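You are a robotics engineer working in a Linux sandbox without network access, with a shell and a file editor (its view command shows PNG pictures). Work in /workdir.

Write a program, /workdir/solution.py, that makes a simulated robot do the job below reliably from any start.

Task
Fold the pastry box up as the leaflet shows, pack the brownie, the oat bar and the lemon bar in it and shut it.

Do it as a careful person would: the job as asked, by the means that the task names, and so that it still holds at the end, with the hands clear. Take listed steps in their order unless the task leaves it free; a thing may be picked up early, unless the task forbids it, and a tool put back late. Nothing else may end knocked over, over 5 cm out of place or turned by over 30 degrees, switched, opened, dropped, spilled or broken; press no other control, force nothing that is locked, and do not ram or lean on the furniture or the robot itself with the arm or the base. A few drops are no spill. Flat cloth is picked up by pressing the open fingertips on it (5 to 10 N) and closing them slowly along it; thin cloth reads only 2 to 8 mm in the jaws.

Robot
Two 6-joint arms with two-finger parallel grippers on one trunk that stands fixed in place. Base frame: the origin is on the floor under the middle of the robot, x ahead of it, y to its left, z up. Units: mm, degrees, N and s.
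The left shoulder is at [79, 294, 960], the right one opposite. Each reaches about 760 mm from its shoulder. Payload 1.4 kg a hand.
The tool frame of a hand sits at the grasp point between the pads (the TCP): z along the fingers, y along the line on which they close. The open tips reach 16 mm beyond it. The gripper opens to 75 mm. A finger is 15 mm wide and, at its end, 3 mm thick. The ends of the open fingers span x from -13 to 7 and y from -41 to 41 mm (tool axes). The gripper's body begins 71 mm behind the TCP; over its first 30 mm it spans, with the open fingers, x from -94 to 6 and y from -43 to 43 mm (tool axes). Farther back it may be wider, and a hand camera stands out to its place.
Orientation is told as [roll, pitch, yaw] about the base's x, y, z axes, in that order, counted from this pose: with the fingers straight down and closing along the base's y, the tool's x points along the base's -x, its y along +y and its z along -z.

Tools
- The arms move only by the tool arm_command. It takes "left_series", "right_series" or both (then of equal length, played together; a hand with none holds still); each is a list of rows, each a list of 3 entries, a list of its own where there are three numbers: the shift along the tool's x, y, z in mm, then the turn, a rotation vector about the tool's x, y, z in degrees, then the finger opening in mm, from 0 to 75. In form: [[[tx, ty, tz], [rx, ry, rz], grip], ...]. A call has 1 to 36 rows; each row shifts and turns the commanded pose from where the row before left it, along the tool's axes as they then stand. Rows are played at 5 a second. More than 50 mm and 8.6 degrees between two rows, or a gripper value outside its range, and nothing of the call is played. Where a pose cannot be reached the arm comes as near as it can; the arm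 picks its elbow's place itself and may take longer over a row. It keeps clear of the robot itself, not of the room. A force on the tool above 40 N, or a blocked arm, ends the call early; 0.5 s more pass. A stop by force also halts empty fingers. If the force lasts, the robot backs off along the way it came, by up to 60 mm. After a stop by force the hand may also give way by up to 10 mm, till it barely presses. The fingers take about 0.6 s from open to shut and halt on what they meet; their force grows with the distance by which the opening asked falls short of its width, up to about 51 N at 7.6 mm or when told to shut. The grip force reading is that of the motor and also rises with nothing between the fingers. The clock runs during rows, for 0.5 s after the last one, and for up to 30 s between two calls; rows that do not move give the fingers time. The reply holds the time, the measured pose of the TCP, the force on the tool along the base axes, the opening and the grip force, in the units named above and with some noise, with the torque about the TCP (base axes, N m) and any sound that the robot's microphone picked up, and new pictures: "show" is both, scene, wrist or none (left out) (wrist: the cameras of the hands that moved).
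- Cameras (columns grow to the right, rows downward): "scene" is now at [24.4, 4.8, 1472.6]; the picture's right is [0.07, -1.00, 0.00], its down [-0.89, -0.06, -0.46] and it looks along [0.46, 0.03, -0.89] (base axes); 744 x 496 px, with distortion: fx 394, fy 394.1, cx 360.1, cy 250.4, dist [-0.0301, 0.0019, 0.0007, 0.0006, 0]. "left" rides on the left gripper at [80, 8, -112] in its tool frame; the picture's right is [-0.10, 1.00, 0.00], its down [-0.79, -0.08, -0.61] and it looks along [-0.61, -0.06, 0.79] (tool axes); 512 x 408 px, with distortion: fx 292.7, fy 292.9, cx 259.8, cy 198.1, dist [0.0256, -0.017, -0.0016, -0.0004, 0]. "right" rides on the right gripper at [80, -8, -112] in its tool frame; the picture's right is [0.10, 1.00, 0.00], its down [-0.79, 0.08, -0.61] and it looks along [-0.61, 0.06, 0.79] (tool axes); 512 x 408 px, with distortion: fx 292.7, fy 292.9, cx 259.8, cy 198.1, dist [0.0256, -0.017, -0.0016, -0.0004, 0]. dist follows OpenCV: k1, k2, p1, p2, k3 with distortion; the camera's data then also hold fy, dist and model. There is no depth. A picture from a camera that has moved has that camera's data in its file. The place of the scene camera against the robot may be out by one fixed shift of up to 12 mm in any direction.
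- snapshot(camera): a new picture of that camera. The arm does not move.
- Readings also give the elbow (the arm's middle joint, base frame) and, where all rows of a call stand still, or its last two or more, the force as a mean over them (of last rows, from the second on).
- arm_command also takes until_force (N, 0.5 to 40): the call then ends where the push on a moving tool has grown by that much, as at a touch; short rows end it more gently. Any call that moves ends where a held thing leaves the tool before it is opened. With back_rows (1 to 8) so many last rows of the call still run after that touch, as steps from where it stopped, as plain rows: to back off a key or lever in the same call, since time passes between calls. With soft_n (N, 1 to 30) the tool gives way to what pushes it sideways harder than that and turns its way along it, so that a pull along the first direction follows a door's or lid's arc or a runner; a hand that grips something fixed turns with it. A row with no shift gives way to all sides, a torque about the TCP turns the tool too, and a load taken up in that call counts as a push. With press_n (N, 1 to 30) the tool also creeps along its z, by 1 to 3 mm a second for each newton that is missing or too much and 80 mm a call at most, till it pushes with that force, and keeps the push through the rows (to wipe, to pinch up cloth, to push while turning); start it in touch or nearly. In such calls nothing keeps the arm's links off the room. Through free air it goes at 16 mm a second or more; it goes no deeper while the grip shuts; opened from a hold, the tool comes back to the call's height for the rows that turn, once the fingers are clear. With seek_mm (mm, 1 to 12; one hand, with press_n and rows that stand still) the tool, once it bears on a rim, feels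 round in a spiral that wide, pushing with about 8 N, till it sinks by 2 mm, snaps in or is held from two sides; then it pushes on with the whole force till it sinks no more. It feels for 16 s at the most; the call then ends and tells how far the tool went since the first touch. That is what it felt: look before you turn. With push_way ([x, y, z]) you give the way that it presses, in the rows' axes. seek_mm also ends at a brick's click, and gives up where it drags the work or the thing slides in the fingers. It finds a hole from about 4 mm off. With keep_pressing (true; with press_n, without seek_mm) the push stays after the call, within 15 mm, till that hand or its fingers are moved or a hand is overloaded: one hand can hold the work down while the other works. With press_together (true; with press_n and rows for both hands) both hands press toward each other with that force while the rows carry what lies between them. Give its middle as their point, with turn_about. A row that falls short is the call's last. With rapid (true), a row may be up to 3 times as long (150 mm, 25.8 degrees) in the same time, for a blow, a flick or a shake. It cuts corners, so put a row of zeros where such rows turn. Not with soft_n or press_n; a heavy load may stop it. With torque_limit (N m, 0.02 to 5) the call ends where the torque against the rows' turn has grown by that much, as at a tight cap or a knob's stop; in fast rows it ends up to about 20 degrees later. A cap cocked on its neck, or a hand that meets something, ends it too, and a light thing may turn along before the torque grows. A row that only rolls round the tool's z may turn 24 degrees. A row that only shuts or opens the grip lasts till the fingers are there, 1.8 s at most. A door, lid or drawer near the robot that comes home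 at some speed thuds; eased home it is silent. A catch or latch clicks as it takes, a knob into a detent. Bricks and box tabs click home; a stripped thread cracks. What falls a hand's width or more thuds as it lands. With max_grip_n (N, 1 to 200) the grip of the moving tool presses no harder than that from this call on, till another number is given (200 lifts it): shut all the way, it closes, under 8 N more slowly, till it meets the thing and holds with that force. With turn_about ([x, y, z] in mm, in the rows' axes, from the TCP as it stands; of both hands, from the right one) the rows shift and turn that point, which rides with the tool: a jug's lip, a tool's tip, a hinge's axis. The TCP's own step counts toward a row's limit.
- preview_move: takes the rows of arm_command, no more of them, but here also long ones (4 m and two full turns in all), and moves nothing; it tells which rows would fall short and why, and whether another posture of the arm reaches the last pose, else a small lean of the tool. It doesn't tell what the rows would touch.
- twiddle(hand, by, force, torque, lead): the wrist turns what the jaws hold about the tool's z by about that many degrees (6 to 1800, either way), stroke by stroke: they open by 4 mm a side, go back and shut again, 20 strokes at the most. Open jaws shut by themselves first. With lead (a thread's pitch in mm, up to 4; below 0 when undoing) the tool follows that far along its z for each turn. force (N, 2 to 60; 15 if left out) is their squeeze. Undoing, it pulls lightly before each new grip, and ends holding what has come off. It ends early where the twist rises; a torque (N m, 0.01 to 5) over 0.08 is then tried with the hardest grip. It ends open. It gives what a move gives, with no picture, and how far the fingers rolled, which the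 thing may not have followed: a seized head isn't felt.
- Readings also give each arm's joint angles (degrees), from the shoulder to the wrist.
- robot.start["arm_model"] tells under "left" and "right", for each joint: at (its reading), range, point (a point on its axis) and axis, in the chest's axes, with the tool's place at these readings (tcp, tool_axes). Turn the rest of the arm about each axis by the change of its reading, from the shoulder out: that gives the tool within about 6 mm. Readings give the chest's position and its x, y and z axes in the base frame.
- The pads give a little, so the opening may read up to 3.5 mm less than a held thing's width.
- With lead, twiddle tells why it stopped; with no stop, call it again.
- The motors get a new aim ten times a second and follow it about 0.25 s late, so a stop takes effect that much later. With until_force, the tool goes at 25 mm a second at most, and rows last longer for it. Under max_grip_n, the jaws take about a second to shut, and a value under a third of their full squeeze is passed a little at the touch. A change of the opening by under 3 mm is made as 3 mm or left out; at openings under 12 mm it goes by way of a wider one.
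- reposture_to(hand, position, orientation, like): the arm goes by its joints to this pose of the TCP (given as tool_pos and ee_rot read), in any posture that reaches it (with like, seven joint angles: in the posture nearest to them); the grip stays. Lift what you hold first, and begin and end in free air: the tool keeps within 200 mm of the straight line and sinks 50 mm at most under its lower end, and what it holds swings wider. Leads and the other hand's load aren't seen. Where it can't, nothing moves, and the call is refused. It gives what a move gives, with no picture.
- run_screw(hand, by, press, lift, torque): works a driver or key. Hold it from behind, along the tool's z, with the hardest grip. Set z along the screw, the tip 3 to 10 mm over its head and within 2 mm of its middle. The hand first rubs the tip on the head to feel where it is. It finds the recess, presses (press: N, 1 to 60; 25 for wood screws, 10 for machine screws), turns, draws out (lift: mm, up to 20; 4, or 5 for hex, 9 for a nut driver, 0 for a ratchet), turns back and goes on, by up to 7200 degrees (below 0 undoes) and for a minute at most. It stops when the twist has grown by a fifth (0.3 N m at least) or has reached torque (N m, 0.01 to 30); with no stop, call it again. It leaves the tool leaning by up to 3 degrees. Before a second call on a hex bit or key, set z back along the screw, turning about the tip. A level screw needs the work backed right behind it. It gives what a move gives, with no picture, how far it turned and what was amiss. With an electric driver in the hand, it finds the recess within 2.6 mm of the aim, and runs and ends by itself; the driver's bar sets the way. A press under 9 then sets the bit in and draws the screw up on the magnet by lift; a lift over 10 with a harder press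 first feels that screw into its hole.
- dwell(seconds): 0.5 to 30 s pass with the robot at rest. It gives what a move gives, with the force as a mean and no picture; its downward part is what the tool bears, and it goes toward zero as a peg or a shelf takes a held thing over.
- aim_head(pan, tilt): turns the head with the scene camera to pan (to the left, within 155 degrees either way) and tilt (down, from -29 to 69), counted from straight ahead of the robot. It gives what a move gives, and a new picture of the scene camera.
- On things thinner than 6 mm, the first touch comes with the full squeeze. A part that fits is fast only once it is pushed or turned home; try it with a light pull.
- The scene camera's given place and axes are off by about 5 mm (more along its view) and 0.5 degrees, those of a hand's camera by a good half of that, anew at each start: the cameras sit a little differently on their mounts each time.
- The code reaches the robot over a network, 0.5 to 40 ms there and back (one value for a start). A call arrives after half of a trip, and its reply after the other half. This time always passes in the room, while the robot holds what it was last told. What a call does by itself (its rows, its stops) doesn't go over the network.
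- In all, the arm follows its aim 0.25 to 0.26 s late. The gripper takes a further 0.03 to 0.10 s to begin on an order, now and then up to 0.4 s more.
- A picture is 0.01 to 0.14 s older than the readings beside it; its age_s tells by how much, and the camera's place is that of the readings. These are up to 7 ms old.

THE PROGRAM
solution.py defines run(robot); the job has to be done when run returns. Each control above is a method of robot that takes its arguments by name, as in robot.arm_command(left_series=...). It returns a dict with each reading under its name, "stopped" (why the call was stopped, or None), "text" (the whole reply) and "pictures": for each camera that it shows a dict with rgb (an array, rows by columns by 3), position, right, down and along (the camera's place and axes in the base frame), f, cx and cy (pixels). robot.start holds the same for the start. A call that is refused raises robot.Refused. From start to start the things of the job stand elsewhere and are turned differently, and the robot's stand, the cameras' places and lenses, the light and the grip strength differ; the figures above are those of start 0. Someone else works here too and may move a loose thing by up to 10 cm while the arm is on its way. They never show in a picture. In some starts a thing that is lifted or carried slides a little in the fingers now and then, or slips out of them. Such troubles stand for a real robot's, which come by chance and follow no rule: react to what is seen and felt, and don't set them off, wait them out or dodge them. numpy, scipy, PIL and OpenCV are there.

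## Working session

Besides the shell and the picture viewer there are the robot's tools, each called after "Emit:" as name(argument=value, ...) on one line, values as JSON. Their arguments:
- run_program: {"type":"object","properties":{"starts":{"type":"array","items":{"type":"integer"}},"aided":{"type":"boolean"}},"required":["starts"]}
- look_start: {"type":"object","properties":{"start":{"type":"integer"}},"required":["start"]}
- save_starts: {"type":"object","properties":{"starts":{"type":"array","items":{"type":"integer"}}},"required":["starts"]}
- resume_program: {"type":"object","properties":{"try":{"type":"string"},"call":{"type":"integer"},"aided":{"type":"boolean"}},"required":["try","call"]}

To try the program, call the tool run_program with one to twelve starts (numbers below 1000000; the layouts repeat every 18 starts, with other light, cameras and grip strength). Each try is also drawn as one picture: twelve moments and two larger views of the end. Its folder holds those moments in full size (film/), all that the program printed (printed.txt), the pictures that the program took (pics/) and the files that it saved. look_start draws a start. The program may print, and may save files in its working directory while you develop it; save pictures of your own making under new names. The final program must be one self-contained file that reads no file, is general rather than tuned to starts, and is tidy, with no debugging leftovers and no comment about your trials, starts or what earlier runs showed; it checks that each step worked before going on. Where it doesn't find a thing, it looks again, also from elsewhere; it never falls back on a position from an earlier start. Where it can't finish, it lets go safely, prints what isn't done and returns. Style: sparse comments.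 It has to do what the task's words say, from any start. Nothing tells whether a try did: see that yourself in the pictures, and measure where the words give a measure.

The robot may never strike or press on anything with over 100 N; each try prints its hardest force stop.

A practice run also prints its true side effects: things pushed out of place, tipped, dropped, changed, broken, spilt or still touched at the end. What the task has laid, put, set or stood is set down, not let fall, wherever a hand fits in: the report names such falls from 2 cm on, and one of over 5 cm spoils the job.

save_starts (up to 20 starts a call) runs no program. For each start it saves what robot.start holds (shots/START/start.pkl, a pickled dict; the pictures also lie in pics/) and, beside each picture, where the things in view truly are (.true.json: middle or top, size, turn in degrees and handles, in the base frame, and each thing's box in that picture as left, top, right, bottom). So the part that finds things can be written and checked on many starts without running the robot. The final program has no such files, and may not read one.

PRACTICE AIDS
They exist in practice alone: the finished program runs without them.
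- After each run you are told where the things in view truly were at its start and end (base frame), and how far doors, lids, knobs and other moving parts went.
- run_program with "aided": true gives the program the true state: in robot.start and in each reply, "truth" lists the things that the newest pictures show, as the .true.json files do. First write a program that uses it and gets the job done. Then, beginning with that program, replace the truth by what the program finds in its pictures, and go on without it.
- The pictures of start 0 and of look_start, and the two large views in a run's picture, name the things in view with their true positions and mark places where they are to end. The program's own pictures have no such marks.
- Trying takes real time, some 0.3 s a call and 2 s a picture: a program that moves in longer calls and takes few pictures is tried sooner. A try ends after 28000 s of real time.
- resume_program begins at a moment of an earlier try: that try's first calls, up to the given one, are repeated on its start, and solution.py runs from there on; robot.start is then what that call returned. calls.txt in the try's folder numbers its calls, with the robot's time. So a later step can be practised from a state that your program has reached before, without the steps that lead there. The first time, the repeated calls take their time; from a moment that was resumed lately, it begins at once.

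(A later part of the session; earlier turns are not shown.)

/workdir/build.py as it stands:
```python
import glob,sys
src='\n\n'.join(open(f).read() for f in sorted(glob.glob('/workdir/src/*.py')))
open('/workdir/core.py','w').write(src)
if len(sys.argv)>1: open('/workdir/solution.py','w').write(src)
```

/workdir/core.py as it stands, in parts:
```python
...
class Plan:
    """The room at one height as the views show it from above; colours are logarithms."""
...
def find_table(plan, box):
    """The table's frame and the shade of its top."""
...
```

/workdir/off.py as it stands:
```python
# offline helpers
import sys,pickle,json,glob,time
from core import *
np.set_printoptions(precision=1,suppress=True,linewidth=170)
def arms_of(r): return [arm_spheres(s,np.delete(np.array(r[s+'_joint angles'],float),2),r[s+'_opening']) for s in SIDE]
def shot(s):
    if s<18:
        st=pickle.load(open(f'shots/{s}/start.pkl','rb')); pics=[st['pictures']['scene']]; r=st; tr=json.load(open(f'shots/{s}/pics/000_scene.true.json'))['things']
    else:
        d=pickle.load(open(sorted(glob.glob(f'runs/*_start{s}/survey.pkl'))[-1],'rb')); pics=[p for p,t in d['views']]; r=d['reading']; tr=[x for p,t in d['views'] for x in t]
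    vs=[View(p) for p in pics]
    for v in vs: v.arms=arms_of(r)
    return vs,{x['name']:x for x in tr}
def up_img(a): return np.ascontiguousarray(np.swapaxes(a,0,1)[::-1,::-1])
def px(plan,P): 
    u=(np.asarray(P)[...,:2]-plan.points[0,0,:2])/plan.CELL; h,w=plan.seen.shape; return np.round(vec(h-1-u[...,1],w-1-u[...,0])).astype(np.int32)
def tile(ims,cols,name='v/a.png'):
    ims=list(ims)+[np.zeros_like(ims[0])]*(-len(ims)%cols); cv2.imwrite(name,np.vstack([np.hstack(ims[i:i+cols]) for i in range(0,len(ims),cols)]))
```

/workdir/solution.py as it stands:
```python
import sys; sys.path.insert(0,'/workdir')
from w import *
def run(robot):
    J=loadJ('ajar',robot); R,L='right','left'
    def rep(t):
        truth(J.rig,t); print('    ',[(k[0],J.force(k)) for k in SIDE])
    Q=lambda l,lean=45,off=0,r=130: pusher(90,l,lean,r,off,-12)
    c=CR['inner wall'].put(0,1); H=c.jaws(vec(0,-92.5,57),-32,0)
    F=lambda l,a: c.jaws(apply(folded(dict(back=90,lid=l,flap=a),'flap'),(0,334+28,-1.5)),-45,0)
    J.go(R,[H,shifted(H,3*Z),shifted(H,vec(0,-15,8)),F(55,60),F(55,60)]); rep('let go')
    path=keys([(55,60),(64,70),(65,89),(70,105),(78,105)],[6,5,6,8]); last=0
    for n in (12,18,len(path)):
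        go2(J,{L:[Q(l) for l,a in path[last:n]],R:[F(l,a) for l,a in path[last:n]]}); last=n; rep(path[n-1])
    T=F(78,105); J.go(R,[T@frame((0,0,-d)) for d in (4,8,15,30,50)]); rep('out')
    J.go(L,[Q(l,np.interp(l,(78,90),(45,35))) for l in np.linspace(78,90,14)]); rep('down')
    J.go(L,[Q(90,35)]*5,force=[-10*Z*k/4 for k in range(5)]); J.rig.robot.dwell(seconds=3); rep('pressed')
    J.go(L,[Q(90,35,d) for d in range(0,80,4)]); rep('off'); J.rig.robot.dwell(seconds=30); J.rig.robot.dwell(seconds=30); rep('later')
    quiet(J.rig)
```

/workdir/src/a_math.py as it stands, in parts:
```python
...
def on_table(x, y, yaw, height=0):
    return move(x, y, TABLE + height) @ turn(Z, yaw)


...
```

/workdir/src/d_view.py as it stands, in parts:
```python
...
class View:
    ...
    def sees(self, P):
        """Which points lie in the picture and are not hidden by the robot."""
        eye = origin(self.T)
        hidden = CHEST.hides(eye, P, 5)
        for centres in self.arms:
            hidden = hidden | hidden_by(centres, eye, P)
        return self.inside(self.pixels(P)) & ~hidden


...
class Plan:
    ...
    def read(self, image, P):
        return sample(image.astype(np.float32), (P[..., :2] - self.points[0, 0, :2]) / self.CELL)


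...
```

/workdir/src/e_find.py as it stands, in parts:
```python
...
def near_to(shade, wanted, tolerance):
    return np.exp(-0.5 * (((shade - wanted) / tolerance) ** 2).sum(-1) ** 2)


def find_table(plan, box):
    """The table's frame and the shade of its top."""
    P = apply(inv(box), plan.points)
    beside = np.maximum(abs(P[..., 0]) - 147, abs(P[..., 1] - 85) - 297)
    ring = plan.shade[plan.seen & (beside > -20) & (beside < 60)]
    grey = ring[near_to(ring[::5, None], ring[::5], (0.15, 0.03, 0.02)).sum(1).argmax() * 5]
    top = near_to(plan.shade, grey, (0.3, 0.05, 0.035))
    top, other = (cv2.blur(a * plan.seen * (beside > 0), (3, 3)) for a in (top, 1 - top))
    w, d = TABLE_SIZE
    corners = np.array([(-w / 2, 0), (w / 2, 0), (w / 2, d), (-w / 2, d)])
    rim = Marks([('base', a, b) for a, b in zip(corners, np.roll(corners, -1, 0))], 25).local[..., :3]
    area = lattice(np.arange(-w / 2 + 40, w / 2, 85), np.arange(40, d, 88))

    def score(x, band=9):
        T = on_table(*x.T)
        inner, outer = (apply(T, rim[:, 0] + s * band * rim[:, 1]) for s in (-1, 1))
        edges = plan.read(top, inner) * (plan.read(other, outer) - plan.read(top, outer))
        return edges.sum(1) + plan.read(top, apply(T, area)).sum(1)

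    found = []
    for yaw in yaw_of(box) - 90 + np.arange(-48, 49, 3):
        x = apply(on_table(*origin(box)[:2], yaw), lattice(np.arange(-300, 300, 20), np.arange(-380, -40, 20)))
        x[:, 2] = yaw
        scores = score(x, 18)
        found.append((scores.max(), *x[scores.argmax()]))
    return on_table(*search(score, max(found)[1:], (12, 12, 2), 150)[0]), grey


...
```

View /workdir/v/a.png

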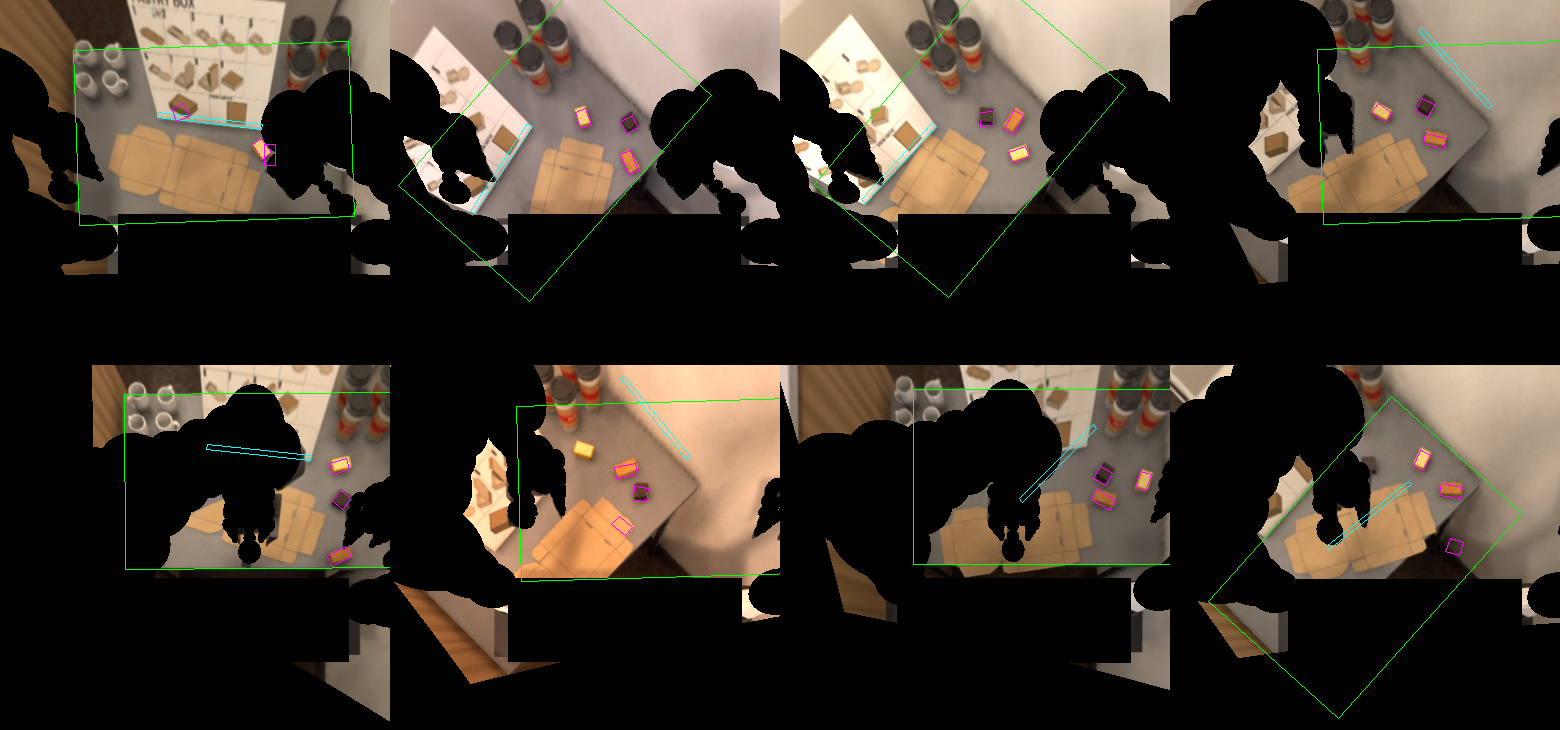

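```bash
cd /workdir && python3 - <<'E'
from off import *
ims=[]
for s in (20,24,0,11,16,15):
    vs,t=shot(s); vs=vs[:1]; b=t['pastry box']; box=on_table(*b['centre'][:2],b['yaw']); p=Plan(vs); tb,grey=find_table(p,box); print(s,grey.round(2).tolist())
    d=cv2.blur(p.shade-grey,(3,3))
    ims.append(np.hstack([up_img(np.clip(128+k*d[...,i],0,255).astype(np.uint8)*p.seen)[80:330,150:420] for i,k in enumerate((200,1000,1600))]))
tile(ims,2)
E
```

```text
20 [4.69, 0.16, 0.13]
24 [4.73, 0.2, 0.1]
0 [4.57, 0.22, 0.1]
11 [4.92, 0.49, 0.25]
16 [4.62, 0.21, 0.1]
15 [4.43, 0.21, 0.1]
```

View /workdir/v/a.png

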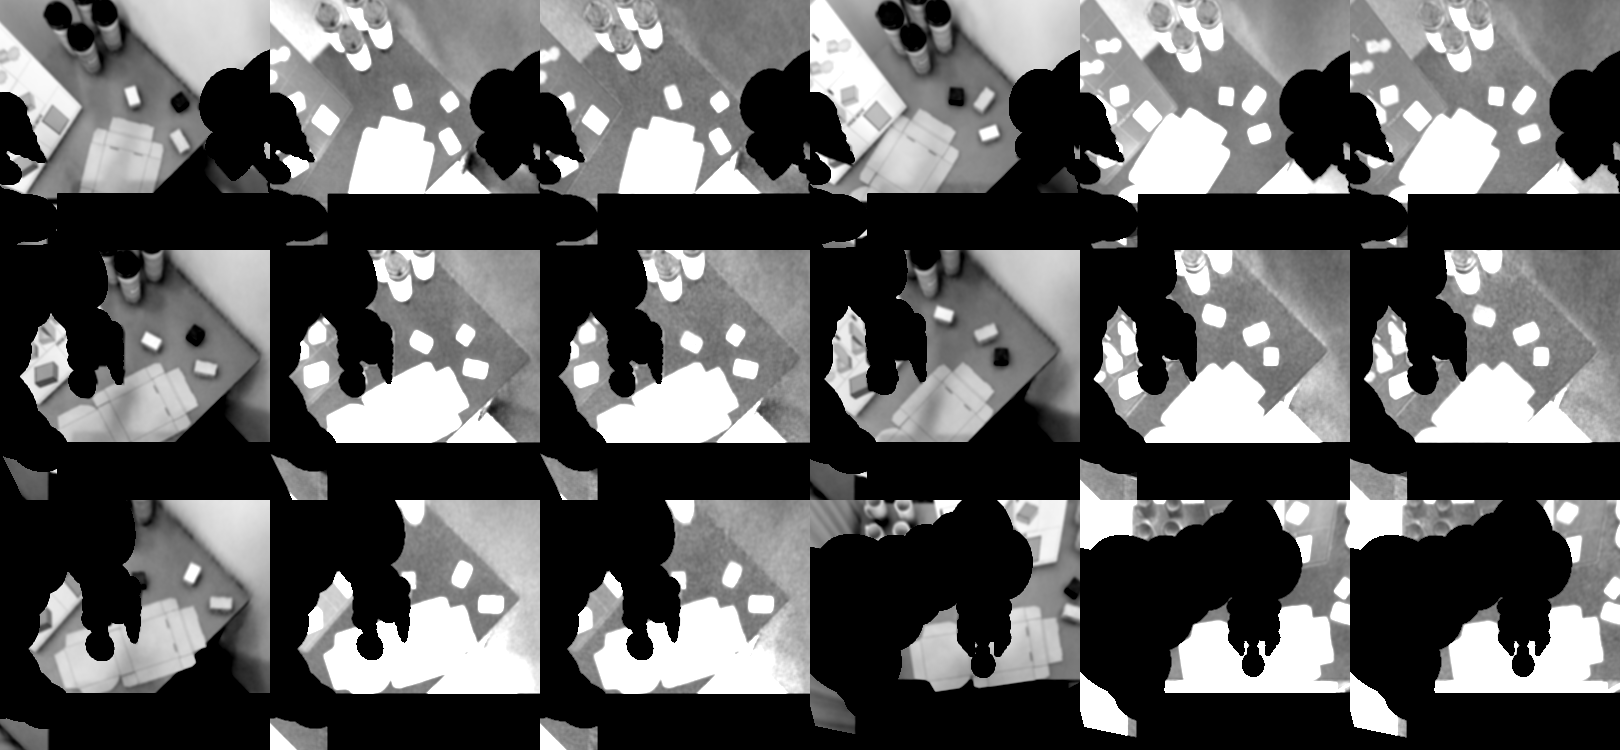

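```bash
cd /workdir && python3 - <<'E'
p='src/e_find.py'; s=open(p).read()
s=s.replace('''    ring = plan.shade[plan.seen & (beside > -20) & (beside < 60)]
''','''    close = plan.seen & (beside > -20) & (beside < 60)
    ring = plan.shade[close]
''')
s=s.replace('''    top = near_to(plan.shade, grey, (0.3, 0.05, 0.035))
    top, other = (cv2.blur(a * plan.seen * (beside > 0), (3, 3)) for a in (top, 1 - top))
''','''    shade = cv2.GaussianBlur(plan.shade, (0, 0), 1)
    even = (np.hypot(*np.gradient(shade[..., 0])) < 0.022) & (near_to(shade, grey, (0.32, 0.05, 0.035)) > 0.4)
    _, parts = cv2.connectedComponents(cv2.erode((even & plan.seen).astype(np.uint8), None), connectivity=4)
    top = cv2.dilate((np.isin(parts, parts[close]) & (parts > 0)).astype(np.float32), None, iterations=3)
    known = cv2.erode((plan.seen & (beside > 0)).astype(np.float32), None, iterations=3)
    top, other = cv2.blur(top, (3, 3)), cv2.blur(known * (1 - top), (3, 3))
''')
open(p,'w').write(s)
E
sed -i 's/CHEST.hides(eye, P, 5)/CHEST.hides(eye, P, 10)/' src/d_view.py
python3 build.py; python3 t1.py 19 20 24 0 7 11 15 16 3 4 5 9 | cut -c1-130
```

```text
19 box [8.9 1.2] -0.3 0.99 334 table [188.   80.9] -88.7 leaf [-11.1 376.6] -8 0.36 b 0.1 [ 65. 431.] -6 o 0.0 [-53. 191.] 0 l 0.9
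20 box [-4.9  2. ] 1.3 0.77 148 table [ 92. 206.] -46.0 leaf [ -2.5 399.4] 13 0.32 err [ 4.6 93.8] 1 b 1.0 [-3. 10.] -9 o 0.8 [2. 
24 box [-12.4   0.5] -0.5 0.91 219 table [ 83.5 143.3] -48.1 leaf [-21.9 442.1] 5 0.34 err [ 6.6 99. ] 0 b 0.8 [-14.  -0.] 7 o 0.9
0 box [-3.4 -6. ] -0.5 0.94 227 table [162.7  50.2] -46.2 leaf [ -6.3 455.2] -11 0.16 b 0.9 [-6. -7.] 10 o 0.9 [-5. -5.] -2 l 0.9 
7 box [-4.2  4.4] 0.2 1.0 204 table [ 248.  -113.4] -90.3 leaf [-18.9 451.1] -6 0.15 b 0.7 [ 1. -4.] -13 o 0.8 [-4.  3.] 9 l 0.9 [
11 box [-11.5   6.4] -0.0 0.9 205 table [208.5  73.1] -45.8 leaf [-39.2 382.3] -2 0.17 b 0.9 [-14.   6.] -6 o 0.9 [-12.   6.] -14 
15 box [ 8.8 -1.5] -0.4 0.63 215 table [261.9 -46.3] -90.5 leaf [ 38.9 430.4] 13 0.16 b 0.9 [ 8. -3.] 5 o 0.9 [11. -5.] -13 l 0.9 
16 box [-1.2 -6.3] -0.1 0.72 224 table [203.6  79.9] -45.5 leaf [-158.6  456.8] 7 0.19 b 0.3 [-16.   2.] -1 o 0.9 [-2. -2.] -12 l 
3 box [ 6.4 10.1] -0.3 0.94 220 table [ 231.5 -145.3] -54.3 leaf [-145.8  508.5] 30 0.14 b 0.6 [-1.  7.] -1 o 0.0 [-461.  286.] 33
4 box [-6.1  6.5] -0.3 0.77 153 table [ 97.2 -59.2] -45.3 leaf [ 78. 554.] -1 0.17 b 0.1 [-243.  102.] -1 o 0.8 [-9.  6.] -3 l 0.5
5 box [3.1 0.2] 0.2 0.97 207 table [173.7  49.3] -45.8 leaf [  2.8 426.6] -3 0.26 b 0.9 [-0.  1.] 12 o 0.8 [2. 0.] -8 l 0.9 [ 5. -
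9 box [-8.5  1.4] 0.6 0.78 140 table [13.6 28.5] -52.9 leaf [ 24.  435.9] -26 0.13 b 0.0 [-635.  738.] -40 o 0.8 [-8.  4.] -9 l 0.
```

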